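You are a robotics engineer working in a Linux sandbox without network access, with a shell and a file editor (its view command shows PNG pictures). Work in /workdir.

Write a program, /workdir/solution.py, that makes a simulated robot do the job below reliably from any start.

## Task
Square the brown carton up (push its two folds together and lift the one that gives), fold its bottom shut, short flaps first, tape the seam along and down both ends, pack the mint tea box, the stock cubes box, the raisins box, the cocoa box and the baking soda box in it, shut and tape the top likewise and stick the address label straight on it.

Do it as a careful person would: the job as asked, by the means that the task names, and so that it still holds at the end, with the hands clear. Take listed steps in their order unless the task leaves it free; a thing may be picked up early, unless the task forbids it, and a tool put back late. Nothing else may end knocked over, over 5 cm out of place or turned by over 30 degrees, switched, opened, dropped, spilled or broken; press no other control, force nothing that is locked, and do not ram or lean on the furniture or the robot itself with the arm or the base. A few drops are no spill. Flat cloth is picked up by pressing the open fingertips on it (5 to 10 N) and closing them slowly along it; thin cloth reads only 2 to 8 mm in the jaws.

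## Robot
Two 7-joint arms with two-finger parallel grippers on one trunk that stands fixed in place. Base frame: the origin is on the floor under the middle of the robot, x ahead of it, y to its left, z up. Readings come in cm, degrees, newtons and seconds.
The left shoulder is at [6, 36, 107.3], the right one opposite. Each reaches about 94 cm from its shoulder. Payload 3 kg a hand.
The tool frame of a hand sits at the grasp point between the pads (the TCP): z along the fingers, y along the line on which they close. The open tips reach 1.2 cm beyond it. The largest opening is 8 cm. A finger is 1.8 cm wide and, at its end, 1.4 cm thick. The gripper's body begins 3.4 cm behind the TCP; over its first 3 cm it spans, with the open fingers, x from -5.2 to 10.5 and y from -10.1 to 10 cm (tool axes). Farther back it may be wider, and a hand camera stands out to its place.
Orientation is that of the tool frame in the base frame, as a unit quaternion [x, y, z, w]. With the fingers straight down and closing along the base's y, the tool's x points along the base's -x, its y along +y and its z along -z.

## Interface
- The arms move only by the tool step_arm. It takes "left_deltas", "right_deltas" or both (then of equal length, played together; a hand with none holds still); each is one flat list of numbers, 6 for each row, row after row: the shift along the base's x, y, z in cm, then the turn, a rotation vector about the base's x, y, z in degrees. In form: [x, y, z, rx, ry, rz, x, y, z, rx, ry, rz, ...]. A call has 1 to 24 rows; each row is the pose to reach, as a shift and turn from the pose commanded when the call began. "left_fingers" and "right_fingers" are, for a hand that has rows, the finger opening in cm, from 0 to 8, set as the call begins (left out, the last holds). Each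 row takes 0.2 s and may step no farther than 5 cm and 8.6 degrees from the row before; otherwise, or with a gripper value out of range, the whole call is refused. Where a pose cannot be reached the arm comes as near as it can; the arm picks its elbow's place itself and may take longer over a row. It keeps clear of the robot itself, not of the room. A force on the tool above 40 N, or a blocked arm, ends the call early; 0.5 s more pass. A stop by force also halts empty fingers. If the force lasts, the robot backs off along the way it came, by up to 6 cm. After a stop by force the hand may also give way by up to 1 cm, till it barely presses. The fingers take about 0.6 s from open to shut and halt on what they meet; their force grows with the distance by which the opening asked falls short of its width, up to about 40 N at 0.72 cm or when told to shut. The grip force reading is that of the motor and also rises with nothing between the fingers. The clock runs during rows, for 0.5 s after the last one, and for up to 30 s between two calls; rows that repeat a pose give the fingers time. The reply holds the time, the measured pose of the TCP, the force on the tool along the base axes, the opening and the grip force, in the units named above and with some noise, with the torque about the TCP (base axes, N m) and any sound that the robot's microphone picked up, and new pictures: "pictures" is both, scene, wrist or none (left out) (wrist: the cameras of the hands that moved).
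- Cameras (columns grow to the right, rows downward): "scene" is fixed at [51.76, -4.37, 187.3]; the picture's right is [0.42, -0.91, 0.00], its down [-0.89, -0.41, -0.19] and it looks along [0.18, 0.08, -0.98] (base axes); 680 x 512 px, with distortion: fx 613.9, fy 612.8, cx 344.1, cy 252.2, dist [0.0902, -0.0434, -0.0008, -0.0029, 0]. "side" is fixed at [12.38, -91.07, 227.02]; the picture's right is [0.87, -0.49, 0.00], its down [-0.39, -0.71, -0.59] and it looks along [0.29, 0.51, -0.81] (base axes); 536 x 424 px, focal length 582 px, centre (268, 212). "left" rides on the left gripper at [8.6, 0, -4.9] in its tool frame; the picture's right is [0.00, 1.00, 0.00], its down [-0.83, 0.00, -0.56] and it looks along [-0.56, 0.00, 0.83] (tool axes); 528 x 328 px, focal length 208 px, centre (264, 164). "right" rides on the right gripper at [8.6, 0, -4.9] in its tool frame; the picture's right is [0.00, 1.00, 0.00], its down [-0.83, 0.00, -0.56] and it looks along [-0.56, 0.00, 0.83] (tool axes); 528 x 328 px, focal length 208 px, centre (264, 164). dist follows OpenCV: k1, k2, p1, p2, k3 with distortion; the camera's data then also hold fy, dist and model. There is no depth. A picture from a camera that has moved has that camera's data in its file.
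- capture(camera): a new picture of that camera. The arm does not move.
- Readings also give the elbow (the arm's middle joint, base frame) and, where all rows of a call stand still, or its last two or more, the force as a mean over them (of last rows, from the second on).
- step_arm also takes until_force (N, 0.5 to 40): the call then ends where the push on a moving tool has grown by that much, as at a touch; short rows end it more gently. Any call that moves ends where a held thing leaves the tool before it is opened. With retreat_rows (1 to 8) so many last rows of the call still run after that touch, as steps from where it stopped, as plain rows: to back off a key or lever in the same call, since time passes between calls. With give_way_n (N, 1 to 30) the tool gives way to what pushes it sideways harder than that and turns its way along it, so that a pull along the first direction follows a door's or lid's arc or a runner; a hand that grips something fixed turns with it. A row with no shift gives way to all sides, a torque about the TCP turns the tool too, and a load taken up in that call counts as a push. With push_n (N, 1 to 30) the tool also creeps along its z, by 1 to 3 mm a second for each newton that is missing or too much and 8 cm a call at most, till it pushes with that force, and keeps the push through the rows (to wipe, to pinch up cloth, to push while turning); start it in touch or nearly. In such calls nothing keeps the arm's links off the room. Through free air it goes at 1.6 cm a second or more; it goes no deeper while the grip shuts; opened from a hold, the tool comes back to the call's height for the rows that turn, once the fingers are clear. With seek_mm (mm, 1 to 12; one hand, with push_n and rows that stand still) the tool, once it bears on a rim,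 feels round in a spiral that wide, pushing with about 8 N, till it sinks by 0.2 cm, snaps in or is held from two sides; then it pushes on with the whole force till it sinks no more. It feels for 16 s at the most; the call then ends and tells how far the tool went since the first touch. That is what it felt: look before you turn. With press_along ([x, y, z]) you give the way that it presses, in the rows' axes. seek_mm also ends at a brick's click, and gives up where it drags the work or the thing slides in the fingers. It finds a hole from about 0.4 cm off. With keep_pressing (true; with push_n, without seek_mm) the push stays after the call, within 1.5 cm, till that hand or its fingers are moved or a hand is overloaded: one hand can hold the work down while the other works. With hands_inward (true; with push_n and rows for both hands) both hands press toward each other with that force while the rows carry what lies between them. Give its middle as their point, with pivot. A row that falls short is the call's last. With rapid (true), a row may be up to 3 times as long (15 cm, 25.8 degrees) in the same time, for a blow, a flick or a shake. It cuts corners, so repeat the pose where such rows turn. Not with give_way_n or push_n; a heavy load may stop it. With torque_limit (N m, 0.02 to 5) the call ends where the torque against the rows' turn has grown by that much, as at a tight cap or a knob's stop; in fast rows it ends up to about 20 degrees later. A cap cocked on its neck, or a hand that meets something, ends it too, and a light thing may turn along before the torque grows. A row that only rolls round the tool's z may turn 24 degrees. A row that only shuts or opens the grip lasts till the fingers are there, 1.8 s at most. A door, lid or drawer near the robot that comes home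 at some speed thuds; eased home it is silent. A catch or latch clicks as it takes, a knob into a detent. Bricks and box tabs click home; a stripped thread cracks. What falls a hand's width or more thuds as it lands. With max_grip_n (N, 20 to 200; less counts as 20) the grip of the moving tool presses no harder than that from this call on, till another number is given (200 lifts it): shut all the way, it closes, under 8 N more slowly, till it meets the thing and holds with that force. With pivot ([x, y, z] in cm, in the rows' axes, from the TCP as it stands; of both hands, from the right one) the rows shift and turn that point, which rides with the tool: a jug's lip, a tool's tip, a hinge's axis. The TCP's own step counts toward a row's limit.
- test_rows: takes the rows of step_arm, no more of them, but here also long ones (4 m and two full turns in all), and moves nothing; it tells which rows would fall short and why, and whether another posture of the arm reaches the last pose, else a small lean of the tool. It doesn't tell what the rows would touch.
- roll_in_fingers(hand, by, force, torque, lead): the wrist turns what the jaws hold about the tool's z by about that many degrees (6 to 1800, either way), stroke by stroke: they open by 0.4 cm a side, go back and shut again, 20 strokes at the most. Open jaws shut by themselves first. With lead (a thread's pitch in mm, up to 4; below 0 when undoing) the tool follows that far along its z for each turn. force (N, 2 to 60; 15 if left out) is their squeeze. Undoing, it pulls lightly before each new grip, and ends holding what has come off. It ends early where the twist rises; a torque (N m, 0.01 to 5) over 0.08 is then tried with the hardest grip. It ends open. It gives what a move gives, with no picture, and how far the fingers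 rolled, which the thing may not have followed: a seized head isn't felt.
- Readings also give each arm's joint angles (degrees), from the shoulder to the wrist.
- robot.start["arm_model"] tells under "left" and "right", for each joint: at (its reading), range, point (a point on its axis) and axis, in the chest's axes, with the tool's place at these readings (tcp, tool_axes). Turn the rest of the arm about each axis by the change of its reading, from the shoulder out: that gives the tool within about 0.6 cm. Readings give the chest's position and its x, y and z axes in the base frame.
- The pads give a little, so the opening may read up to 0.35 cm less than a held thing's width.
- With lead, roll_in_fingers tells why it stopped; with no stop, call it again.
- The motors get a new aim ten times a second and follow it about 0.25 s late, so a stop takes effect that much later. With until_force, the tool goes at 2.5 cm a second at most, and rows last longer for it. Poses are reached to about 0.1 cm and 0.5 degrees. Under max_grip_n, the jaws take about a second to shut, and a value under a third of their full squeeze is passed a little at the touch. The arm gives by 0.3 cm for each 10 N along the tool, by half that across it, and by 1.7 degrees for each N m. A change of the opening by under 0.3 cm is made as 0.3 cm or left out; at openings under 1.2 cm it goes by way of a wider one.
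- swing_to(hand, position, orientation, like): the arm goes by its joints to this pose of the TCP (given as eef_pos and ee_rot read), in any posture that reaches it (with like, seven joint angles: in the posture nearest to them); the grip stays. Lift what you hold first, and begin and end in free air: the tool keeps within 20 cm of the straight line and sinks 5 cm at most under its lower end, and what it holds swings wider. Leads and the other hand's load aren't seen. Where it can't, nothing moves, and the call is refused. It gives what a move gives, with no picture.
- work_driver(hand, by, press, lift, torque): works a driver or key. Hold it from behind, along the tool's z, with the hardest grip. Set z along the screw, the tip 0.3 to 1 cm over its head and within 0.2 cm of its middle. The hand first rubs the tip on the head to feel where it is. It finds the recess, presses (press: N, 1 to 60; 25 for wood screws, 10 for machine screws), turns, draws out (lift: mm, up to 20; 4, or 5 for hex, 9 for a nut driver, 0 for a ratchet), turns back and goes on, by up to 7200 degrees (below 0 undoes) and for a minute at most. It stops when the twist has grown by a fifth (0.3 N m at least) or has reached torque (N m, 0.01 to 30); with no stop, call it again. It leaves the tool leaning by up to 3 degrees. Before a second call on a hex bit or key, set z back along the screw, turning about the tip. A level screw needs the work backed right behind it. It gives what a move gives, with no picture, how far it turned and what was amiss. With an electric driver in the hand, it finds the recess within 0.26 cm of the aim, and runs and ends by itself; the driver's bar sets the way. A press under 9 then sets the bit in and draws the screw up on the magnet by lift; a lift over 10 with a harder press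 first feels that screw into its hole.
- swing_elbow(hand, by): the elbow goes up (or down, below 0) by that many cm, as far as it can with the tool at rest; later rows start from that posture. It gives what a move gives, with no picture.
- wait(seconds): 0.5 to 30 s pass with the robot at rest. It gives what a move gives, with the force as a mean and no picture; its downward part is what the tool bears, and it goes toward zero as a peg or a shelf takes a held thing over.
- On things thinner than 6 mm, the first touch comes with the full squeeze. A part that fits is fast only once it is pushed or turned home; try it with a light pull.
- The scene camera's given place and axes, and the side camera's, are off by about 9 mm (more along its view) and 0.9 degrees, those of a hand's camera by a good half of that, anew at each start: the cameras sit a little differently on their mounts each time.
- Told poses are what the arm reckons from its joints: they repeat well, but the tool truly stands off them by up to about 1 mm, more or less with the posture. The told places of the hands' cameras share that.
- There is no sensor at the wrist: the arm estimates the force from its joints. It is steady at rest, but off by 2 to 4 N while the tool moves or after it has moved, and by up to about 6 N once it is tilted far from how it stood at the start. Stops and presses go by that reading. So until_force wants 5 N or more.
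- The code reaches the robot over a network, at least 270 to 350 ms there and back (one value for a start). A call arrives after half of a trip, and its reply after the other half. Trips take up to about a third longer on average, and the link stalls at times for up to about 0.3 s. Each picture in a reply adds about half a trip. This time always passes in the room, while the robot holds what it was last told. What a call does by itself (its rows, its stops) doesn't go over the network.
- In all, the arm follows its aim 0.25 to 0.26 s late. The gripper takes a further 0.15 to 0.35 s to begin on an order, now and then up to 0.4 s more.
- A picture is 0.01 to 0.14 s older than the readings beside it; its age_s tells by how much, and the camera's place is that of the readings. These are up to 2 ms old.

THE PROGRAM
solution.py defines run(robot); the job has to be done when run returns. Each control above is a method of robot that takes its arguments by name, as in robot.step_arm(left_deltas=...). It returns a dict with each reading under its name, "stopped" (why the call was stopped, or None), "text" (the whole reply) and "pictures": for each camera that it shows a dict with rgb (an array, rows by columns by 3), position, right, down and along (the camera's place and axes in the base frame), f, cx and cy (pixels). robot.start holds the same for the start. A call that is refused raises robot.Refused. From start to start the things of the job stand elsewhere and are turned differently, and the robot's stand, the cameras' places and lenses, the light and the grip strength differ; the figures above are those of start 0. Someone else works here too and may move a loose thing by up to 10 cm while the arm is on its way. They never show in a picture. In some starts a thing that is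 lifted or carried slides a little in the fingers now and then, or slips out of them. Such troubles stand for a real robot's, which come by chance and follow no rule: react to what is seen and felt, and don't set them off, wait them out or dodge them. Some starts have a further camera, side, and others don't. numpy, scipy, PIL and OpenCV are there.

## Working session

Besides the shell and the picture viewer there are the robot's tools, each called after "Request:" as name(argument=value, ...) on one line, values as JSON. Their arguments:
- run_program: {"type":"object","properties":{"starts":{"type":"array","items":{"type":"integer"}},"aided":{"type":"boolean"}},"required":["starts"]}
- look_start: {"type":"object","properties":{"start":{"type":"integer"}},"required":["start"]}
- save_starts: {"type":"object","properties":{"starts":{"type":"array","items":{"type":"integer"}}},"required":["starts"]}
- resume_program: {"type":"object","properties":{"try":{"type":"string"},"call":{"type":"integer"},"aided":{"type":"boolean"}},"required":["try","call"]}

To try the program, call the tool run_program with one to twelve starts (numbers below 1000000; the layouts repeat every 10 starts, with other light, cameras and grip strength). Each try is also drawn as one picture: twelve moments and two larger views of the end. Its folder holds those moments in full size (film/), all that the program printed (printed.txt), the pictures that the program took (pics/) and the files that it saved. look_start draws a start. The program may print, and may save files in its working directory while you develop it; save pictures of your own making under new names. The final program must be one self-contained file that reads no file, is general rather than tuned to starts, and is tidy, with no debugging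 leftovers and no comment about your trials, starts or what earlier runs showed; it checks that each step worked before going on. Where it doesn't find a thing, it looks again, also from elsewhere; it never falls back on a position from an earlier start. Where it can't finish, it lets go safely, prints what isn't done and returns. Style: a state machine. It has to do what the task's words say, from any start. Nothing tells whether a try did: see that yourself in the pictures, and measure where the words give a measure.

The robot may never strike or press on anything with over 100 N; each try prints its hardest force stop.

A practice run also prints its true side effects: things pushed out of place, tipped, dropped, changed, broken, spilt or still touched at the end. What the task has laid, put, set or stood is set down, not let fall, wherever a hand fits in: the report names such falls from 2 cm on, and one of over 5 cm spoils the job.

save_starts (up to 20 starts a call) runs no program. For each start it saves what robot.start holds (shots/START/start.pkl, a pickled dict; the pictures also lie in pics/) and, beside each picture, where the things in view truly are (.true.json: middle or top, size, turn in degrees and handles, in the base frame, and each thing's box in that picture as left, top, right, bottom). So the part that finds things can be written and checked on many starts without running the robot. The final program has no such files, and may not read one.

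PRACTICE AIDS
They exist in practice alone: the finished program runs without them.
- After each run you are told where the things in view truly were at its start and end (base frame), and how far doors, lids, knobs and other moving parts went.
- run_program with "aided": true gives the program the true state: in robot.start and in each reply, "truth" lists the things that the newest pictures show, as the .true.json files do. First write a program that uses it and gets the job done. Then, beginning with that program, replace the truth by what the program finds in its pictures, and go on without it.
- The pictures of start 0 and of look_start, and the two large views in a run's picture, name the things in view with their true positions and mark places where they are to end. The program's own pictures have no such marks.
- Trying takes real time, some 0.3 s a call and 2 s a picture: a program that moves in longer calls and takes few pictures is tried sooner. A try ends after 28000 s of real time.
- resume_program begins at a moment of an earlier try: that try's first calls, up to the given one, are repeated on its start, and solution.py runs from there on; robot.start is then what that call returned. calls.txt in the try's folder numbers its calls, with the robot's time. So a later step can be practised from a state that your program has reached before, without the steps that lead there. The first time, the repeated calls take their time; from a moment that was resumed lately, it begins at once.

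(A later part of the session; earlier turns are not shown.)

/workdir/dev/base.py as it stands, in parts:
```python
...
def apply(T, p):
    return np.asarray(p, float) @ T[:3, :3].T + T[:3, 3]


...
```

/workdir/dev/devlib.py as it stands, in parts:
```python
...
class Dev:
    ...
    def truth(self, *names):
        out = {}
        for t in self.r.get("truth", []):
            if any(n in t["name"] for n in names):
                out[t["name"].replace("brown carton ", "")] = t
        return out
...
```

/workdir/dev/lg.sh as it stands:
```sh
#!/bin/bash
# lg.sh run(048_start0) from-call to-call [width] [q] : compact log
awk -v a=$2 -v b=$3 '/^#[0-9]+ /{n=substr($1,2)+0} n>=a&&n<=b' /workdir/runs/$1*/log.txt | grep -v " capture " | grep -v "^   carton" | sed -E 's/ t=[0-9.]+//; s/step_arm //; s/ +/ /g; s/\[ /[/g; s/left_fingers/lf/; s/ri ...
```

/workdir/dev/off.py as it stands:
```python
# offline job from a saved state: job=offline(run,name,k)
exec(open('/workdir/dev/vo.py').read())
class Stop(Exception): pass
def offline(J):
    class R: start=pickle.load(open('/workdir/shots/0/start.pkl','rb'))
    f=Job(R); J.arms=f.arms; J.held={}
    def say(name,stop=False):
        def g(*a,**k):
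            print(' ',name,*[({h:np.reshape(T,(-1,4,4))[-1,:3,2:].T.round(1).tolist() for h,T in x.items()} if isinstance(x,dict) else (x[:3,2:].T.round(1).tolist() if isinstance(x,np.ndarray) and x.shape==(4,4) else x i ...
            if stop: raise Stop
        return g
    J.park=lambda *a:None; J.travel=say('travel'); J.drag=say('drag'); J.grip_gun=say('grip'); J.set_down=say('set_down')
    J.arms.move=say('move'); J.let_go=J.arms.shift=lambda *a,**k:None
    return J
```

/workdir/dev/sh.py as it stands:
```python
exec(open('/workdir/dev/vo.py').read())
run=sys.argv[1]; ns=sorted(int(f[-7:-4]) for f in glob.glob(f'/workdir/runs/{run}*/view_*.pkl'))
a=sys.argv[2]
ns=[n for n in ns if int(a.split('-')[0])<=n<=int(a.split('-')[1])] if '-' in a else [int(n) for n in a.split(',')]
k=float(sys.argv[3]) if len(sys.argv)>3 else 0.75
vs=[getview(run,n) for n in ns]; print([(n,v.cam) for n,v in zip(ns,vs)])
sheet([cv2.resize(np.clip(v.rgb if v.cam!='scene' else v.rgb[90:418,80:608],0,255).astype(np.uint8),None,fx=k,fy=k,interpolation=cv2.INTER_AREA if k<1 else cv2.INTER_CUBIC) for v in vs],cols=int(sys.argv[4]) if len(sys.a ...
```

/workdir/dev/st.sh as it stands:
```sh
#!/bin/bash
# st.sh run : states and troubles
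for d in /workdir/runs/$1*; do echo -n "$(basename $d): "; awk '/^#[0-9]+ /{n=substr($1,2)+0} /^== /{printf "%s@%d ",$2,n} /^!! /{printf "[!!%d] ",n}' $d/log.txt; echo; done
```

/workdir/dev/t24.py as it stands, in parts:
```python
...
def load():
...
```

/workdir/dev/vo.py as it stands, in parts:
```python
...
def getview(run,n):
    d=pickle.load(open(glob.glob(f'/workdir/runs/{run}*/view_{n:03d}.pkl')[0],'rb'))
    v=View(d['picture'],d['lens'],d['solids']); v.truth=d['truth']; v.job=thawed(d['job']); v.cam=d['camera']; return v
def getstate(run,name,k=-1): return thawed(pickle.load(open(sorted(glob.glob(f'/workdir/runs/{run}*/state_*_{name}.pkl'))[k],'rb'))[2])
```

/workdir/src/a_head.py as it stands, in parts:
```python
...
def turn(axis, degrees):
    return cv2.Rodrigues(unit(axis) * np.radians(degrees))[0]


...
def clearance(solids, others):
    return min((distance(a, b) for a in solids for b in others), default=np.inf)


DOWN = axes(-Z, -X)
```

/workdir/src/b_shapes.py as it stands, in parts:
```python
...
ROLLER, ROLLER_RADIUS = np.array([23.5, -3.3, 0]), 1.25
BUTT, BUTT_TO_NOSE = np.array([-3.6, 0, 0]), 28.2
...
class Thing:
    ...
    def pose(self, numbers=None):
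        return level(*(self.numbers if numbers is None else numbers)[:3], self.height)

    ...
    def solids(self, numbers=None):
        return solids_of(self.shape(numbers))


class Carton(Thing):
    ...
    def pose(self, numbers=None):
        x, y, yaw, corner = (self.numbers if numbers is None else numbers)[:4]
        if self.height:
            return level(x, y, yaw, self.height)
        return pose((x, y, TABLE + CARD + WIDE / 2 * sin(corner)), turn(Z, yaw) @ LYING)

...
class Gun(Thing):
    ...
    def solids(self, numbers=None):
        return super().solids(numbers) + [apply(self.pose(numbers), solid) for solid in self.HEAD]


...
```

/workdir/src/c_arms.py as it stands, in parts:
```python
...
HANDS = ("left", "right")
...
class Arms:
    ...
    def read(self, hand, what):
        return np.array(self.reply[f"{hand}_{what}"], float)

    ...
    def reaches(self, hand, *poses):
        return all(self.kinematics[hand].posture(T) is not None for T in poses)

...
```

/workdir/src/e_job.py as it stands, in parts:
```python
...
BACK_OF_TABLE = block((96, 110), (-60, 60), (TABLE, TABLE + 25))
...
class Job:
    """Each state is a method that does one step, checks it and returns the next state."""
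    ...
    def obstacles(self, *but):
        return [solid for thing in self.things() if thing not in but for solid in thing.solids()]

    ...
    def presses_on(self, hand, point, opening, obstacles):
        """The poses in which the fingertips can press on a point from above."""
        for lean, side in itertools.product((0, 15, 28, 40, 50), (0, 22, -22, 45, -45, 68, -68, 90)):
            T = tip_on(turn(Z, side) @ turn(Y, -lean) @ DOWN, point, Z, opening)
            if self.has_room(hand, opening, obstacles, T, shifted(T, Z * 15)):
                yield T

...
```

View /workdir/v/a.png

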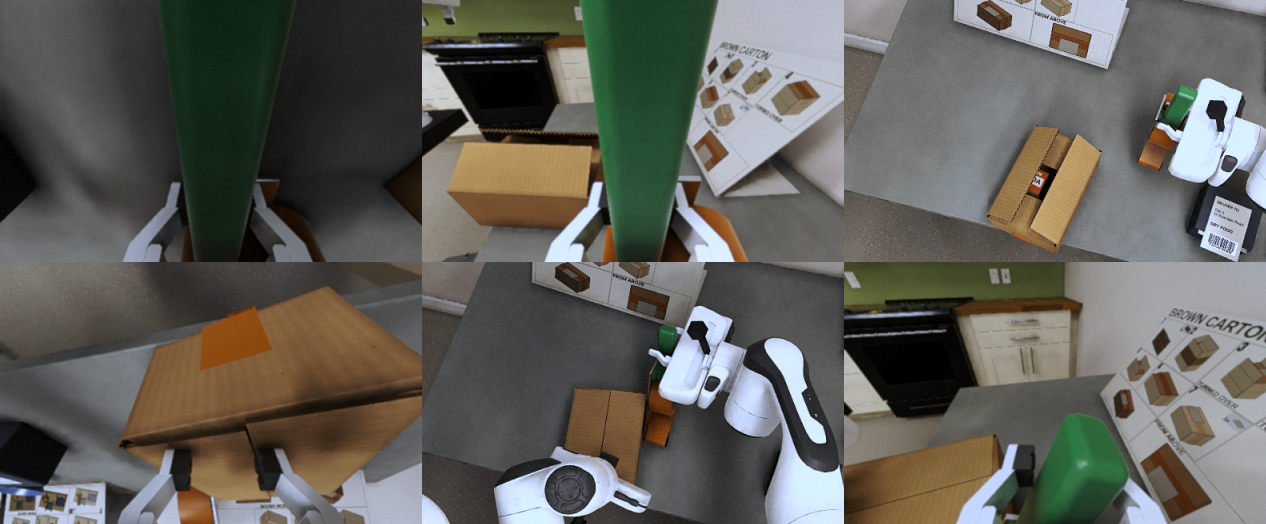

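```bash
cd /workdir; grep -E "^#(378|379|382|385|386|387|391) " runs/098_start47/log.txt | cut -c1-260; grep -E "^#(100|101|102) " runs/098_start40/log.txt | cut -c1-260; sed -n 385,388p runs/098_start47/calls.txt | cut -c1-200; python3 dev/sh.py 098_start47 390 1.5 1; python3 - <<'E'
exec(open('/workdir/dev/vo.py').read())
v=getview('098_start47',390); print(v.job.arms.aim['right'].round(2)); print([k for k in v.truth]); print(v.truth.get('green tape gun'))
E
```

```text
#378 step_arm  t=840.5 |r n=3 p=[ 74.8 -22.3  78.5] F=[-2.5  0.4 -4.1] M=[-0.16, 0.03, 0.11] o=2.19 q=[0, 50, 14, 88, -16, 44, 21] 
#379 step_arm  t=846.4 |r n=24 p=[ 80.6 -21.4  98.9] F=[-1.7 -0.4 -1.2] M=[-0.1, 0.54, 0.06] o=2.19 q=[-35, 60, 48, 80, 55, 62, 55] 
#382 swing_elbow hand=right by=25 t=850.5 |r n=0 p=[ 80.8 -21.3  97.4] F=[-2.7 -0.6 -1.7] M=[0.11, 0.43, 0.07] o=2.19 q=[-19, 54, 22, 78, 79, 77, 52] right hand out of reach, approached as far as the arm can: row 1
#385 step_arm  t=854.6 |r n=6 p=[84.4 -3.8 97.5] F=[-0.7  2.   4.9] M=[-0.12, 1.04, 0.15] o=3.0 q=[-2, 65, 25, 59, 80, 63, 59] 
#386 step_arm left_fingers=4.0 t=858.1 |l n=13 p=[57.6  0.7 92.9] F=[-2.7 -0.3 -1.1] M=[0.03, 0.1, -0.01] o=3.97 q=[9, 21, 26, 120, -29, 30, 45] 
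#387 step_arm  t=861.0 |l n=10 p=[57.8  0.7 85.8] F=[0.5 1.8 8.4] M=[0.16, 0.11, 0.33] o=3.94 q=[14, 29, 19, 119, -37, 23, 52] 
#391 step_arm right_fingers=4.2 t=866.6 |r n=4 p=[84.3 -3.7 97.5] F=[-1.8  1.1  2.9] M=[-0.17, 0.35, 0.07] o=4.19 q=[-2, 65, 25, 59, 80, 63, 58] 
#100 step_arm  t=229.9 |r n=3 p=[ 76.5 -23.8  78.5] F=[-1.6  1.2 -3.5] M=[-0.21, 0.12, -0.05] o=2.18 q=[2, 52, 10, 83, -11, 46, 19] 
#101 step_arm  t=235.2 |r n=24 p=[ 81.8 -21.4 102.9] F=[-1.2 -0.8  1.5] M=[0.35, -0.3, -0.32] o=0.0 q=[-31, 53, 43, 79, 58, 62, 55] stopped in row 23 (right hand): the held thing left the tool; the commanded pose is now the measured one
#102 step_arm right_fingers=4.2 t=237.3 |r n=4 p=[ 81.8 -21.4 102.9] F=[-1.5 -0.5  0.6] M=[0.42, -0.3, -0.32] o=4.22 q=[-31, 53, 43, 79, 58, 62, 55] 
385 854.6 s step_arm
386 858.1 s step_arm
387 861.0 s step_arm
388 861.4 s capture
[(390, 'right')]
[[ 0.    0.99  0.16 84.31]
 [-0.   -0.16  0.99 -3.71]
 [ 1.    0.   -0.   97.45]
 [ 0.    0.    0.    1.  ]]
['brown carton', 'mint tea box', 'brown carton inside', 'stock cubes box', 'raisins box', 'cocoa box', 'baking soda box', 'address label', 'label feeder', 'brown carton left bottom flap', 'brown carton front bottom flap', 'green tape gun', 'brown carton back bottom flap', 'brown carton back wall', 'brown carton left wall', 'brown carton back top flap', 'brown carton right bottom flap', 'brown carton right wall', 'brown carton left top flap', 'brown carton front top flap', 'brown carton right top flap', 'yellow ramekin', 'leaflet']
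{'name': 'green tape gun', 'centre': [81.4, -6.5, 86.5], 'size': [30.7, 12.5, 5.8], 'yaw': -167.0, 'tilt': 82, 'foot_top_z': [69.7, 103.3], 'handles': [[83.4, -5.4, 95.7]]}
```

View /workdir/v/a.png

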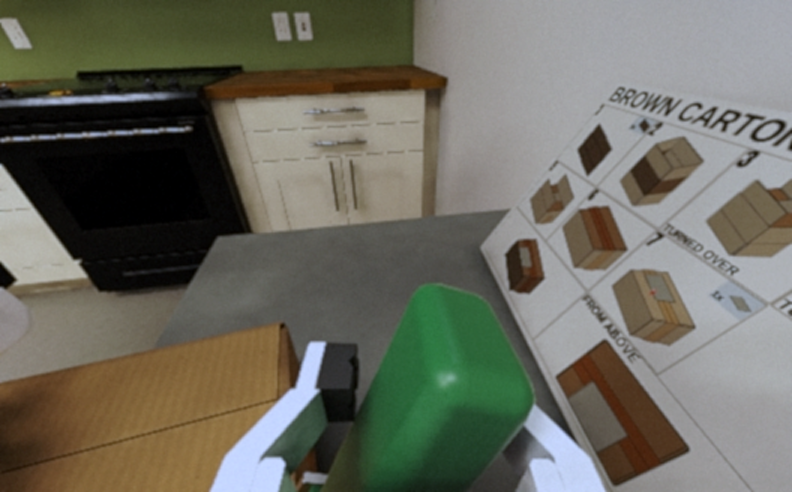

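```bash
cd /workdir; cat dev/p15.py; cat > dev/t42.py <<'E'
exec(open('/workdir/dev/off.py').read())
for run in ('098_start40','098_start47'):
    J=offline(getstate(run,'recover',1)); g=J.gun; print(run,g.numbers,J.carton.numbers,'home',J.gun_home,'edge',J.edge)
    others=J.obstacles(g)+[BACK_OF_TABLE]
    print('clear',clearance(g.solids(),J.carton.solids()),clearance(g.solids(),[BACK_OF_TABLE]))
    top=apply(g.pose(),(12,1.4,0)); top[2]=apply(g.pose(),g.corners[:60])[:,2].max()
    print('top',top,'butt',apply(g.pose(),BUTT),'roller',apply(g.pose(),ROLLER))
    for p in [(top, 4), (top - 2 * X - Y, 4), (top - 4 * X - 2 * Y, 0), (apply(g.pose(), -2 * X) + Z * 1.6, 0)]:
        print(p,{h:len(list(J.presses_on(h,*p,others))) for h in HANDS})
E
python3 dev/t42.py; python3 dev/sh.py 098_start40 110,112,114 0.8 3
```

```text
A=job.arms; P=A.robot
def drive(job,state,until):
    n=0
    while state.__name__!=until and n<14:
        n+=1
        try: state=state()
        except Trouble as e:
            print(state.__name__,e); job.interrupted=job.start_tape; state=job.recover
    if n>=14: raise Halt
for kind in KINDS:
    drive(job,job.take_gun,"start_tape")
    C=job.carton.pose()
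    waiting=shifted(job.gun_pose(END+4,-TAIL,0),-18*C[:3,1])
    if kind<1:
        way=A.route("right",waiting,TABLE+2.5,TAPING_POSTURE["right"]); k=int(kind*len(way)); A.move({"right":way[:k+1]})
    else:
        job.travel({"right":waiting},step=3,degrees=6,like=TAPING_POSTURE); print(job.follow_gun())
        if kind==2: job.roll((END+4,-TAIL,0),step=3)
        if kind==3: A.move({"right":shifted(job.gun_pose(END-8,0,35),-18*C[:3,1])},step=3)
    P.log.write(f">> drop {kind}\n"); job.let_go("right"); A.wait(2)
    job.interrupted=job.start_tape
    drive(job,job.recover,"take_gun")
raise Halt
098_start40 [ 89.79   4.21 270.86 -20.44 270.67  -0.05] [ 66.47  -1.23  -8.85  88.    53.46 100.39  51.4   89.77] home [ 70.96 -23.41  -3.66] edge 56.25
clear 8.620344129378777 2.925502591872797
top [89.98 -7.52 84.89] butt [89.74  7.58 76.06] roller [ 90.07 -16.66  88.61]
(array([89.98, -7.52, 84.89]), 4) {'left': 0, 'right': 0}
(array([87.98, -8.52, 84.89]), 4) {'left': 0, 'right': 0}
(array([85.98, -9.52, 84.89]), 0) {'left': 0, 'right': 0}
(array([89.76,  6.08, 78.22]), 0) {'left': 0, 'right': 0}
098_start47 [ 69.2  -22.22  -0.68] [ 65.87  -0.99 -11.59  92.51  52.44  94.76  51.95  95.04] home [ 69.26 -24.36  -1.23] edge 56.25
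clear 5.722996882875125 1.973300817014262
[(110, 'scene'), (112, 'right'), (114, 'right')]Traceback (most recent call last):
  File "/workdir/dev/t42.py", line 6, in <module>
    top=apply(g.pose(),(12,1.4,0)); top[2]=apply(g.pose(),g.corners[:60])[:,2].max()
                                                          ^^^^^^^^^
AttributeError: 'Gun' object has no attribute 'corners'
```

View /workdir/v/a.png

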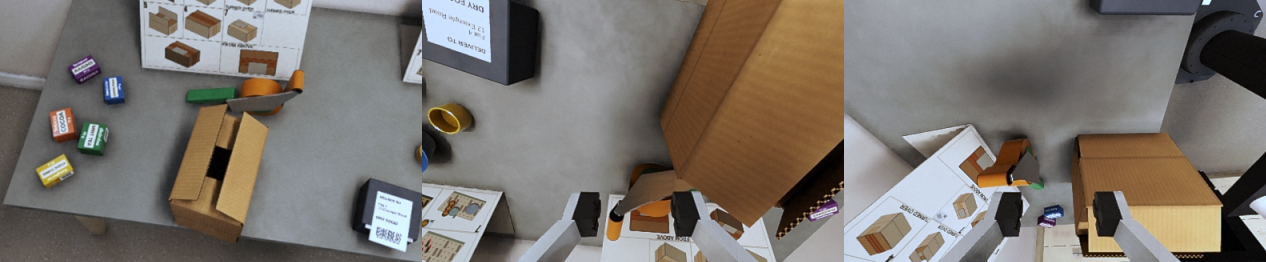

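```bash
cd /workdir; cat > dev/t43.py <<'E'
exec(open('/workdir/dev/off.py').read())
class R: start=pickle.load(open('/workdir/shots/0/start.pkl','rb'))
J=Job(R); A=J.arms
print(np.array(R.start['arm_model']['right']['range']))
for z in (78,85):
  for y in (-30,-15,0,10):
    out=[]
    for lean in (30,45,60,75,90):
        az=np.degrees(np.arctan2(y+36,84))
        best=0
        for x in np.arange(104,70,-1):
            if any(A.reaches('right',pose((x,y,z),turn(Z,az)@turn(Y,-lean)@DOWN@turn(Z,r))) for r in (0,)): best=x;break
        out.append(best)
    print(z,y,out)
E
python3 dev/t43.py; cat src/a_head.py | sed -n 1,100p
```

```text
[[-164.  164.]
 [ -99.   99.]
 [-164.  164.]
 [   6.  174.]
 [-164.  164.]
 [ -33.  179.]
 [-209.  119.]]
78 -30 [np.int64(93), np.int64(95), np.int64(94), 0, 0]
78 -15 [np.int64(91), np.int64(93), np.int64(91), 0, np.int64(92)]
78 0 [np.int64(86), np.int64(87), np.int64(86), 0, np.int64(87)]
78 10 [np.int64(80), np.int64(82), np.int64(81), 0, 0]
85 -30 [np.int64(94), np.int64(97), np.int64(97), np.int64(94), 0]
85 -15 [np.int64(92), np.int64(94), np.int64(94), np.int64(92), np.int64(94)]
85 0 [np.int64(87), np.int64(89), np.int64(89), np.int64(87), 0]
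85 10 [np.int64(82), np.int64(84), np.int64(84), np.int64(82), 0]
"""Makes up a carton, packs it, tapes it and labels it with a two-armed robot.

Lengths are in cm, angles in degrees and forces in N; poses are 4 x 4 matrices in the base frame.
The file holds, in this order: geometry, the shapes of the things, the arms, vision, and the job as a state machine.
"""
import collections
import dataclasses
import itertools
import re

import cv2
import numpy as np
from scipy.optimize import nnls
from scipy.spatial.transform import Rotation

# ---------------------------------------------------------------------------------------------------------- geometry

X, Y, Z = np.eye(3)


def unit(v):
    return np.asarray(v, float) / np.linalg.norm(v)


def turn(axis, degrees):
    return cv2.Rodrigues(unit(axis) * np.radians(degrees))[0]


def rotvec(R):
    return np.degrees(Rotation.from_matrix(R).as_rotvec())


def axes(z, x):
    """The rotation with this z axis and with its x axis as near to x as can be."""
    z = unit(z)
    x = unit(x - np.dot(x, z) * z)
    return np.column_stack([x, np.cross(z, x), z])


def pose(p=(0, 0, 0), R=np.eye(3)):
    T = np.eye(4)
    T[:3, :3], T[:3, 3] = R, p
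    return T


def level(x, y, yaw, z):
    return pose((x, y, z), turn(Z, yaw))


def yaw_of(T):
    return np.degrees(np.arctan2(T[1, 0], T[0, 0]))


def apply(T, points):
    return np.asarray(points, float) @ T[:3, :3].T + T[:3, 3]


def shifted(T, by):
    return pose(T[:3, 3] + by, T[:3, :3])


def gap(A, B):
    """The distance and the angle between two poses."""
    return np.linalg.norm(B[:3, 3] - A[:3, 3]), np.linalg.norm(rotvec(B[:3, :3] @ A[:3, :3].T))


def blend(A, B, share):
    swing = cv2.Rodrigues(np.radians(share * rotvec(B[:3, :3] @ A[:3, :3].T)))[0]
    return pose(A[:3, 3] + share * (B[:3, 3] - A[:3, 3]), swing @ A[:3, :3])


def sin(degrees):
    return np.sin(np.radians(degrees))


def cos(degrees):
    return np.cos(np.radians(degrees))


def wrap(angle, period=360):
    return (angle + period / 2) % period - period / 2


def block(xs, ys, zs):
    return np.array(list(itertools.product(xs, ys, zs)), float)


def distance(a, b):
    """The distance between two convex solids, each given by its corners; 0 where they overlap."""
    middle, weight = a.mean(axis=0), 300.0
    sums = weight * np.repeat(np.eye(2), [len(a), len(b)], axis=1)
    return nnls(np.vstack([np.vstack([a - middle, middle - b]).T, sums]), [0, 0, 0, weight, weight], maxiter=2000)[1]


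def clearance(solids, others):
    return min((distance(a, b) for a in solids for b in others), default=np.inf)


DOWN = axes(-Z, -X)
```

```bash
cd /workdir; dev/st.sh 098_start43 | tail -22 | cut -c1-170; n=$(ls runs/098_start43/state_*fold_short_flaps.pkl | sed -n 2p | sed -E 's/.*state_([0-9]+).*/\1/'); dev/lg.sh 098_start43 $((10#$n)) $((10#$n+32)) 230 | head -60
```

```text
098_start43: survey@0 make_room@14 make_room@24 slide_flat@24 make_room@34 slide_flat@34 square_up@34 stand_up@51 fold_short_flaps@70 fold_long_flaps@80 take_gun@91 start
 fit carton 3 views [61.2 3.7 -11.5 92.8 -51.7 -18.9 -58.5 -19.0] -> [61.2 3.3 -11.3 92.5 -48.1 -18.3 -62.5 -19.6] 0.88
== fold_short_flaps
#300 rf=8.0 lf=8.0 |l p=[40.4 7.2 94.4] F=[3.1 -3.1 0.3] |r p=[81.2 -0.4 97.6] F=[0.5 0.8 0.0] 
 fit carton 1 views [61.2 3.3 -11.3 92.5 -48.1 -18.3 -62.5 -19.6] -> [61.2 3.4 -11.3 92.5 -48.1 -18.3 -62.5 -19.6] 0.96
#302 |l p=[40.4 7.1 89.3] F=[3.1 -2.6 -0.6] |r p=[81.1 -0.3 92.7] F=[0.5 1.4 0.0] 
#303 |l p=[47.9 4.2 80.7] F=[6.4 -0.3 1.5] |r p=[74.4 2.5 81.6] F=[-3.5 0.7 0.9] 
#304 wait seconds=8 |l p=[47.9 4.2 80.6] F=[5.7 -0.4 1.7] |r p=[74.4 2.5 81.5] F=[-3.1 0.7 0.4] 
#305 |l p=[40.4 7.2 94.3] F=[1.5 -1.7 -1.6] |r p=[81.2 -0.3 97.6] F=[0.2 1.3 -0.7] 
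#306 |l p=[55.6 19.5 100.5] F=[1.7 -1.7 0.4] |r p=[49.8 -9.8 100.6] F=[0.6 0.3 0.8] 
 fit carton 3 views [61.2 3.3 -11.3 92.5 -48.1 95.0 -62.5 95.0] -> [61.2 3.3 -10.0 92.5 -48.0 95.1 -62.4 95.0] 0.92
== fold_long_flaps
#310 rf=6.0 lf=6.0 |l p=[63.8 17.9 90.3] F=[1.7 -0.3 0.3] |r p=[58.6 -11.3 90.3] F=[0.7 1.1 -0.5] 
 fit carton 1 views [61.2 3.3 -10.0 92.5 -48.0 95.1 -62.4 95.0] -> [61.2 3.4 -10.1 92.5 -48.0 95.1 -62.5 95.0] 0.93
#312 |l p=[63.8 17.9 83.4] F=[0.9 -0.2 1.2] |r p=[58.6 -11.3 83.4] F=[-0.1 -0.1 0.7] 
#313 until_force=14 |l p=[62.8 11.6 89.4] F=[2.1 -2.0 1.6] |r p=[59.8 -4.8 89.5] F=[-0.9 0.1 2.7] stopped in row 22 TOUCH
!! a move ended early: stopped in row 22 TOUCH
== recover
#314 |l p=[36.0 34.1 105.9] F=[1.0 -1.5 0.4] |r p=[36.0 -34.1 105.7] F=[0.8 0.0 0.8] 
#315 |l p=[55.4 19.6 100.5] F=[1.4 -1.6 -0.1] |r p=[50.1 -10.0 100.4] F=[0.8 0.9 0.7] 
 fit carton 3 views [61.2 3.3 -10.0 92.5 -48.0 95.1 -62.4 95.0] -> [61.0 2.3 -10.5 92.8 -44.9 92.1 -73.4 95.0] 0.36
 fit carton 3 views [61.7 3.8 -25.0 92.5 -48.0 95.1 -62.4 95.0] -> [60.8 0.6 -18.4 99.5 -42.4 94.1 -63.2 95.0] 0.36
 fit carton 3 views [61.2 -0.7 -5.0 92.5 -48.0 95.1 -62.4 95.0] -> [60.7 -0.7 -9.9 92.9 -51.3 92.4 -60.1 95.0] 0.75
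 fit carton 3 views [57.2 3.8 35.0 92.5 -48.0 95.1 -62.4 95.0] -> [58.9 3.1 30.6 90.3 -51.3 95.0 -77.9 94.8] 0.07
 fit carton 3 views [56.7 -0.7 -55.0 92.5 -48.0 95.1 -62.4 95.0] -> [57.7 -0.4 -58.7 109.7 -48.0 95.5 -47.0 94.9] 0.09
 fit carton 3 views [74.2 -2.7 -5.0 92.5 -48.0 95.1 -62.4 95.0] -> [74.6 -2.6 -6.3 88.3 -58.9 95.1 -61.6 95.0] 0.16
== fold_short_flaps
#319 rf=8.0 lf=8.0 |l p=[41.8 2.5 94.9] F=[2.3 -2.0 -0.2] |r p=[79.1 -3.8 96.8] F=[0.2 0.9 -0.3] 
 fit carton 1 views [60.7 -0.7 -9.9 92.9 -51.3 92.4 -60.1 95.0] -> [60.7 -0.5 -9.9 92.8 -51.3 92.3 -60.4 95.0] 0.77
#321 |l p=[41.8 2.4 89.9] F=[1.5 -0.4 -0.6] |r p=[79.1 -3.8 91.7] F=[0.5 -0.1 0.8] 
#322 |l p=[47.1 0.0 80.6] F=[5.1 -1.0 1.9] |r p=[74.1 -1.4 80.6] F=[-2.5 -1.2 1.2] 
#323 wait seconds=8 |l p=[47.1 0.0 80.6] F=[5.2 -1.1 1.6] |r p=[74.1 -1.4 80.7] F=[-2.5 -0.9 1.0] 
#324 |l p=[41.8 2.6 94.8] F=[2.7 -2.2 -0.8] |r p=[79.2 -3.8 96.7] F=[0.9 0.1 0.5] 
#325 |l p=[54.6 15.6 100.5] F=[1.4 -2.7 0.1] |r p=[49.6 -14.1 100.3] F=[-0.4 1.0 0.5] 
 fit carton 3 views [60.7 -0.7 -9.9 92.9 -51.3 95.0 -60.1 95.0] -> [60.8 -0.7 -9.3 92.7 -62.9 94.8 -59.9 95.0] 0.72
== fold_long_flaps
#329 rf=6.0 lf=6.0 |l p=[63.1 14.0 90.2] F=[0.6 -0.1 1.0] |r p=[58.4 -15.4 90.1] F=[0.0 0.0 -0.2] 
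 fit carton 1 views [60.8 -0.7 -9.3 92.7 -62.9 94.8 -59.9 95.0] -> [60.8 -0.7 -9.3 92.7 -62.9 94.8 -59.9 95.0] 0.66
#331 |l p=[63.2 14.0 83.3] F=[3.7 -3.1 1.3] |r p=[58.4 -15.5 83.1] F=[-0.7 1.0 0.4] 
```

```bash
cd /workdir; dev/lg.sh 098_start43 332 400 200 | grep -E "until_force|==|!!" | head -24; grep -h "until_force=14" runs/09[78]*/log.txt | grep -c . ; grep "until_force=14" runs/0[89]*/log.txt | grep -E "stopped" | sed -E 's/ M=\[[^]]*\]//g; s/ q=\[[^]]*\]//g; s/ +/ /g' | cut -c1-230 | grep -v start43; python3 dev/sh.py 098_start43 307,308,309,316,317,318 0.8 3
```

```text
#332 until_force=14 |l p=[62.4 9.5 89.2] F=[0.0 -0.1 2.3] |r p=[59.2 -10.7 89.1] F=[0.4 -0.9 4.0] stopped in row 19 TOUCH
!! a move ended early: stopped in row 19 TOUCH
== recover
== fold_short_flaps
== fold_long_flaps
#351 until_force=14 |l p=[62.5 8.0 88.7] F=[-0.2 3.5 4.6] |r p=[58.9 -15.6 88.4] F=[0.9 0.3 0.0] stopped in row 15 TOUCH
!! a move ended early: stopped in row 15 TOUCH
== recover
== fold_short_flaps
== fold_long_flaps
#370 until_force=14 |l p=[61.6 -0.8 88.5] F=[2.1 -2.3 1.0] |r p=[60.1 -13.7 88.8] F=[0.1 -2.0 1.3] 
#371 until_force=14 |l p=[61.5 -2.7 87.9] F=[3.1 -2.8 1.1] |r p=[60.4 -11.5 88.2] F=[-1.3 -1.3 6.8] stopped in row 7 TOUCH
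!! a move ended early: stopped in row 7 TOUCH
== recover
== fold_short_flaps
== fold_long_flaps
#390 until_force=14 |l p=[63.0 7.2 88.5] F=[1.3 2.8 3.4] |r p=[60.5 -17.3 87.8] F=[0.3 0.4 -0.7] stopped in row 15 TOUCH
!! a move ended early: stopped in row 15 TOUCH
== recover
== fold_short_flaps
50
[(307, 'left'), (308, 'right'), (309, 'scene'), (316, 'left'), (317, 'right'), (318, 'scene')]
```

View /workdir/v/a.png

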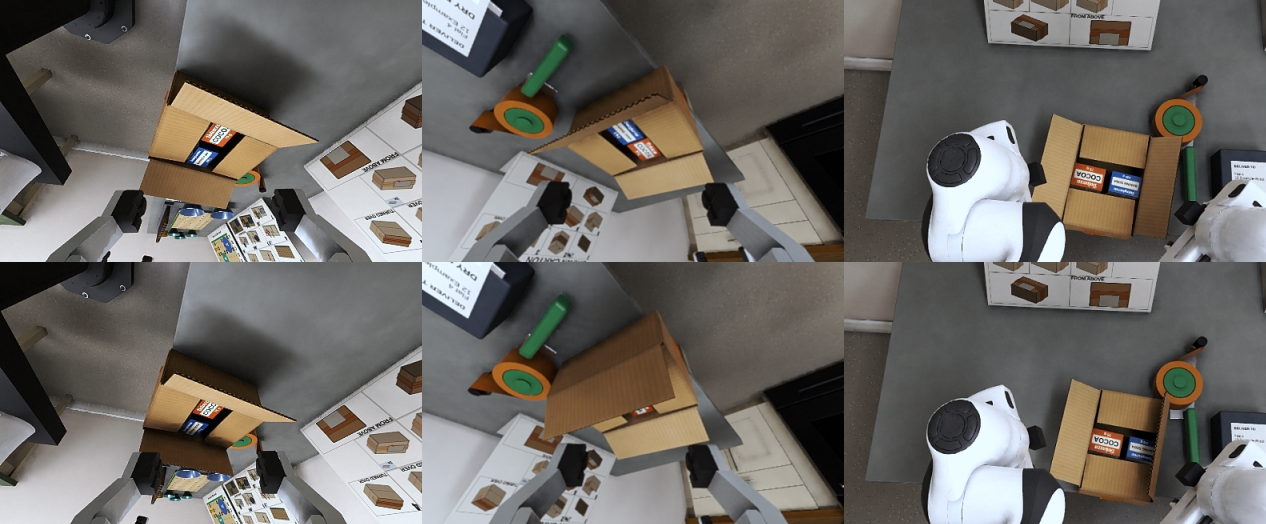

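```bash
cd /workdir; sed -n 95,275p src/d_vision.py
```

```text
        found = np.vstack(found)
        if not len(found):
            return found
        at = self.project(along_edges(np.vstack(solids_of(shape)), found))
        covered = sample(self.paint(solids_of(shape)), at[:, None] + found[:, None, 3:5] * [[1.5], [3.0]])
        return found[(covered.max(axis=1) < 0.5) & (sample(self.open_pixels(), at) > 0.5)]

    def edges(self, shape, reach):
        """The outline's points, where the picture has its edge within reach pixels of each, and whether it has one."""
        points = self.outline(shape)
        if not len(points):
            return points, np.zeros((0, 2)), np.zeros(0, bool)
        at, normal = self.project(along_edges(np.vstack(solids_of(shape)), points)), points[:, 3:5]
        steps = np.arange(-reach - 2, reach + 2.1, 0.5)
        lines = at[:, None] + steps[:, None] * normal[:, None]
        tints = np.array([tint for _, tint in shape])[points[:, 5].astype(int)]
        profile = np.zeros(lines.shape[:2])
        for name in set(tints):
            rows = tints == name
            beside = normal[rows, None, ::-1] * [1.3, -1.3]
            profile[rows] = sum(sample(self.tint(name), lines[rows] + k * beside) for k in (-1, 0, 1)) / 3
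        sums = np.cumsum(np.pad(profile, ((0, 0), (1, 0))), axis=1)
        inside, outside = (sums[:, 4:-5] - sums[:, :-9]) / 4, (sums[:, 9:] - sums[:, 5:-4]) / 4
        drop = inside - outside
        best = np.argmax(drop * np.exp(-0.5 * (steps[4:-4] / reach) ** 2), axis=1)
        near = np.clip(best[:, None] + np.arange(-3, 4), 0, drop.shape[1] - 1)
        weights = np.take_along_axis(drop, near, axis=1)
        weights = np.maximum(weights - 0.6 * weights.max(axis=1, keepdims=True), 1e-9)
        offset = (steps[4:-4][near] * weights).sum(axis=1) / weights.sum(axis=1)
        rows = np.arange(len(points))
        clear = (drop[rows, best] > 0.1) & (outside[rows, best] < 0.7 * inside[rows, best])
        return points, at + offset[:, None] * normal, clear

    def shows(self, shape):
        """Whether each part of the shape has its tint inside of its outline and any change of colour across it."""
        points = self.outline(shape)
        at, parts = self.project(along_edges(np.vstack(solids_of(shape)), points)), points[:, 5].astype(int)
        for part in set(parts):
            inside, outside = (at[parts == part] + by * points[parts == part, 3:5] for by in (-3, 3))
            change = np.linalg.norm(np.log((sample(self.rgb, inside) + 10) / (sample(self.rgb, outside) + 10)), axis=1)
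            if np.mean((change > 0.18) & (sample(self.tint(shape[part][1]), inside) > 0.12)) < 0.6:
                return False
        return len(points) > 0


def along_edges(corners, points):
    a, b = corners[points[:, 0].astype(int)], corners[points[:, 1].astype(int)]
    return a + points[:, 2:3] * (b - a)


def fit(shape, guess, spread, views, lenses=None, reaches=(14, 14, 9, 9, 6, 4, 3, 3)):
    """Moves shape(numbers) onto its edges in the views, and with it the given lenses.

    Returns the numbers and the share of the visible outline that lies on an edge.
    """
    count, spread = len(guess), np.concatenate([spread] + [LENS_SPREADS[camera] for camera in lenses or {}])
    lenses = list((lenses or {}).values())
    expected = np.concatenate([guess, *lenses]).astype(float)
    state = expected.copy()
    slots = [next((count + 7 * k for k, lens in enumerate(lenses) if lens is view.lens), None) for view in views]

    def misses(numbers, seen):
        corners = np.vstack(solids_of(shape(numbers[:count])))
        return np.concatenate([
            ((view.project(along_edges(corners, points[clear]), slot and numbers[slot:slot + 7]) - edge[clear])
             * points[clear, 3:5]).sum(axis=1) for view, slot, (points, edge, clear) in zip(views, slots, seen)])

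    for reach in reaches:
        seen = [view.edges(shape(state[:count]), reach) for view in views]
        miss = misses(state, seen)
        if len(miss) < 12:
            return np.array(guess, float), 0.0
        slopes = np.column_stack([(misses(state + 1e-3 * step, seen) - miss) / 1e-3 for step in np.diag(spread)])
        step = np.zeros(len(state))
        for scale in np.linspace(reach / 2, reach / 5, 4):
            weights = 0.3 / (1 + ((miss + slopes @ step) / scale) ** 2) ** 2
            step = -np.linalg.solve(slopes.T @ (slopes * weights[:, None]) + np.eye(len(state)),
                                    slopes.T @ (weights * miss) + (state - expected) / spread)
        state += step * spread
        for k, lens in enumerate(lenses):
            lens[:] = state[count + 7 * k:count + 7 * k + 7]
    middle = np.vstack(solids_of(shape(state[:count]))).mean(axis=0)
    allowed = np.repeat([max(1.5, 0.25 * view.focal[0] / np.linalg.norm(view.local(middle))) for view in views],
                        [clear.sum() for _, _, clear in seen])
    return state[:count], np.sum(np.abs(miss + slopes @ step) < allowed) / sum(len(points) for points, _, _ in seen)


def search(view, shape, guess, radius, turns, keep=5):
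    """The likeliest places for shape(x, y, yaw, ...) within radius of the guess, turned from it by one of turns."""
    cell, around = 0.5, np.array(guess[:2])
    corners = np.vstack(solids_of(shape(guess)))
    height = corners[:, 2].mean()
    eye = apply(view.told, view.lens[:3])
    half, shifts = int((np.abs(corners[:, :2] - around).max() * 1.5 + 3) / cell), int(radius / cell)
    ticks = np.arange(-half - shifts, half + shifts + 1) * cell
    grid = np.stack(np.broadcast_arrays(around[0] + ticks, around[1] + ticks[:, None], height), axis=-1)
    pixels = view.project(grid)
    seen = sample(view.open_pixels(), pixels) * (view.local(grid)[..., 2] > 1)
    maps = {tint: ((sample(view.tint(tint), pixels) - 0.15) * seen).astype(np.float32) for _, tint in shape(guess)}
    scores = []
    for by in turns:
        masks = {tint: np.zeros((2 * half + 1,) * 2, np.float32) for tint in maps}
        for part, tint in shape([*around, guess[2] + by, *guess[3:]]):
            cast = eye + (part - eye) * (eye[2] - height) / np.maximum(eye[2] - part[:, 2:], 3)
            cv2.fillConvexPoly(masks[tint], cv2.convexHull(np.round((cast[:, :2] - around) / cell + half).astype(np.int32)), 1)
        whole = np.max(list(masks.values()), axis=0)
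        rings = {tint: cv2.dilate(mask, np.ones((7, 7))) * (1 - whole) for tint, mask in masks.items()}
        scores.append(sum(cv2.matchTemplate(maps[tint], masks[tint] / max(masks[tint].sum(), 1) - rings[tint] / max(rings[tint].sum(), 1),
                                            cv2.TM_CCORR) for tint in maps) / len(maps))
    scores, places = np.array(scores), []
    for _ in range(keep):
        k, row, column = np.unravel_index(np.argmax(scores), scores.shape)
        if scores[k, row, column] > 0.08:
            places.append((np.array([*(around + (np.array([column, row]) - shifts) * cell), guess[2] + turns[k], *guess[3:]]),
                           scores[k, row, column]))
        scores[:, max(row - 8, 0):row + 9, max(column - 8, 0):column + 9] = 0
    return places


def centre_on_fingers(views):
    """Sets a hand camera's sideways error by the middle between its open fingers' black pads."""
    view, pads = views[0], apply(np.linalg.inv(CAMERA), [0.5, 0, 0.3])
    column, row = view.project(apply(view.told, pads))
    light = np.max([cv2.GaussianBlur(other.light, (0, 0), 1) for other in views], axis=0)
    light = cv2.morphologyEx(light, cv2.MORPH_CLOSE, np.ones((11, 11)))
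    darkest, middle = light[int(row) - 25:int(row) + 25].min(axis=0), int(column)
    limit = (darkest.min() + np.median(darkest[middle - 50:middle + 50])) / 2
    inner = [middle + 0.5 + side * (50 + np.argmax(darkest[middle + 50 * side::side] < limit)) for side in (-1, 1)]
    if 5.5 < (inner[1] - inner[0]) * pads[2] / view.focal[0] < 9:
        view.lens[0] += (column - np.mean(inner)) * view.local(apply(view.told, pads))[2] / view.focal[0]


def locate(thing, views, radius, taken):
    """Finds the thing where it was thought to be or else within radius of there, but not in the room that is taken."""
    numbers, support = fit(thing.shape, thing.numbers, thing.spread, views)
    guesses = thing.guesses()
    for view in views:
        if support > SURE and len(guesses) == 1:
            break
        places = [found for guess in guesses for found in search(view, thing.shape, guess, radius, thing.turns)]
        for place, _ in sorted(places, key=lambda found: -found[1])[:12]:
            if clearance([np.array([[*place[:2], TABLE + 0.5]])], taken) > 0.1:
                found = fit(thing.shape, place, thing.spread, views)
                numbers, support = max((numbers, support), found, key=lambda fitted: fitted[1])
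    if support > LIKELY:
        thing.numbers = numbers
    return support > LIKELY


def bare_places(carton, views):
    """How many places along the seam and down the ends are seen without tape, which is redder than the card beside it."""
    places = [((x, 0, TOP), Z) for x in range(-10, 11, 2)]
    places += [((end * END, 0, TOP - depth), end * X) for end in (-1, 1) for depth in (1.5, 3.7)]
    bare = 0
    for point, normal in places:
        across, contrasts = apply(carton.pose(), point + np.outer((-1, 0, 1, -5, -4, 4, 5), Y)), []
        for view in views:
            pixels = view.project(across)
            if unit(view.told[:3, 3] - across[1]) @ carton.pose()[:3, :3] @ normal > 0.3 and sample(view.open_pixels(), pixels).min() > 0.5:
                red, _, blue = np.log(sample(view.rgb, pixels) + 8).T
                contrasts.append(np.median((red - blue)[:3]) - np.median((red - blue)[3:]))
        bare += max(contrasts, default=1) < 0.18
    return bare


def whiteness(label, view):
    """How white the place is where the label lay."""
    return np.median(sample(view.tint("white"), view.project(apply(label.pose(), block(range(0, 5), range(-3, 4), [0])))))


def front_edge(view, things):
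    """The x of the table's front edge: the line across which the colour changes most."""
    xs = np.arange(42, 64, 0.25)
    pixels = view.project(np.stack(np.broadcast_arrays(xs, np.arange(-50, 40.0)[:, None], TABLE), axis=-1))
    bare = view.open_pixels() * (1 - cv2.dilate(view.paint([solid for thing in things for solid in thing.solids()]), np.ones((7, 7))))
    colours, seen = np.log(sample(view.rgb, pixels) + 10), sample(bare, pixels) > 0.5
    changes, usable = colours[:, 4:] - colours[:, :-4], seen[:, 4:] & seen[:, :-4]
    strength = [np.median(np.linalg.norm(cv2.blur(changes[usable[:, k], k], (1, 5)), axis=1)) if usable[:, k].sum() > 10 else 0
                for k in range(len(xs) - 4)]
    return xs[2 + int(np.argmax(strength))]
```

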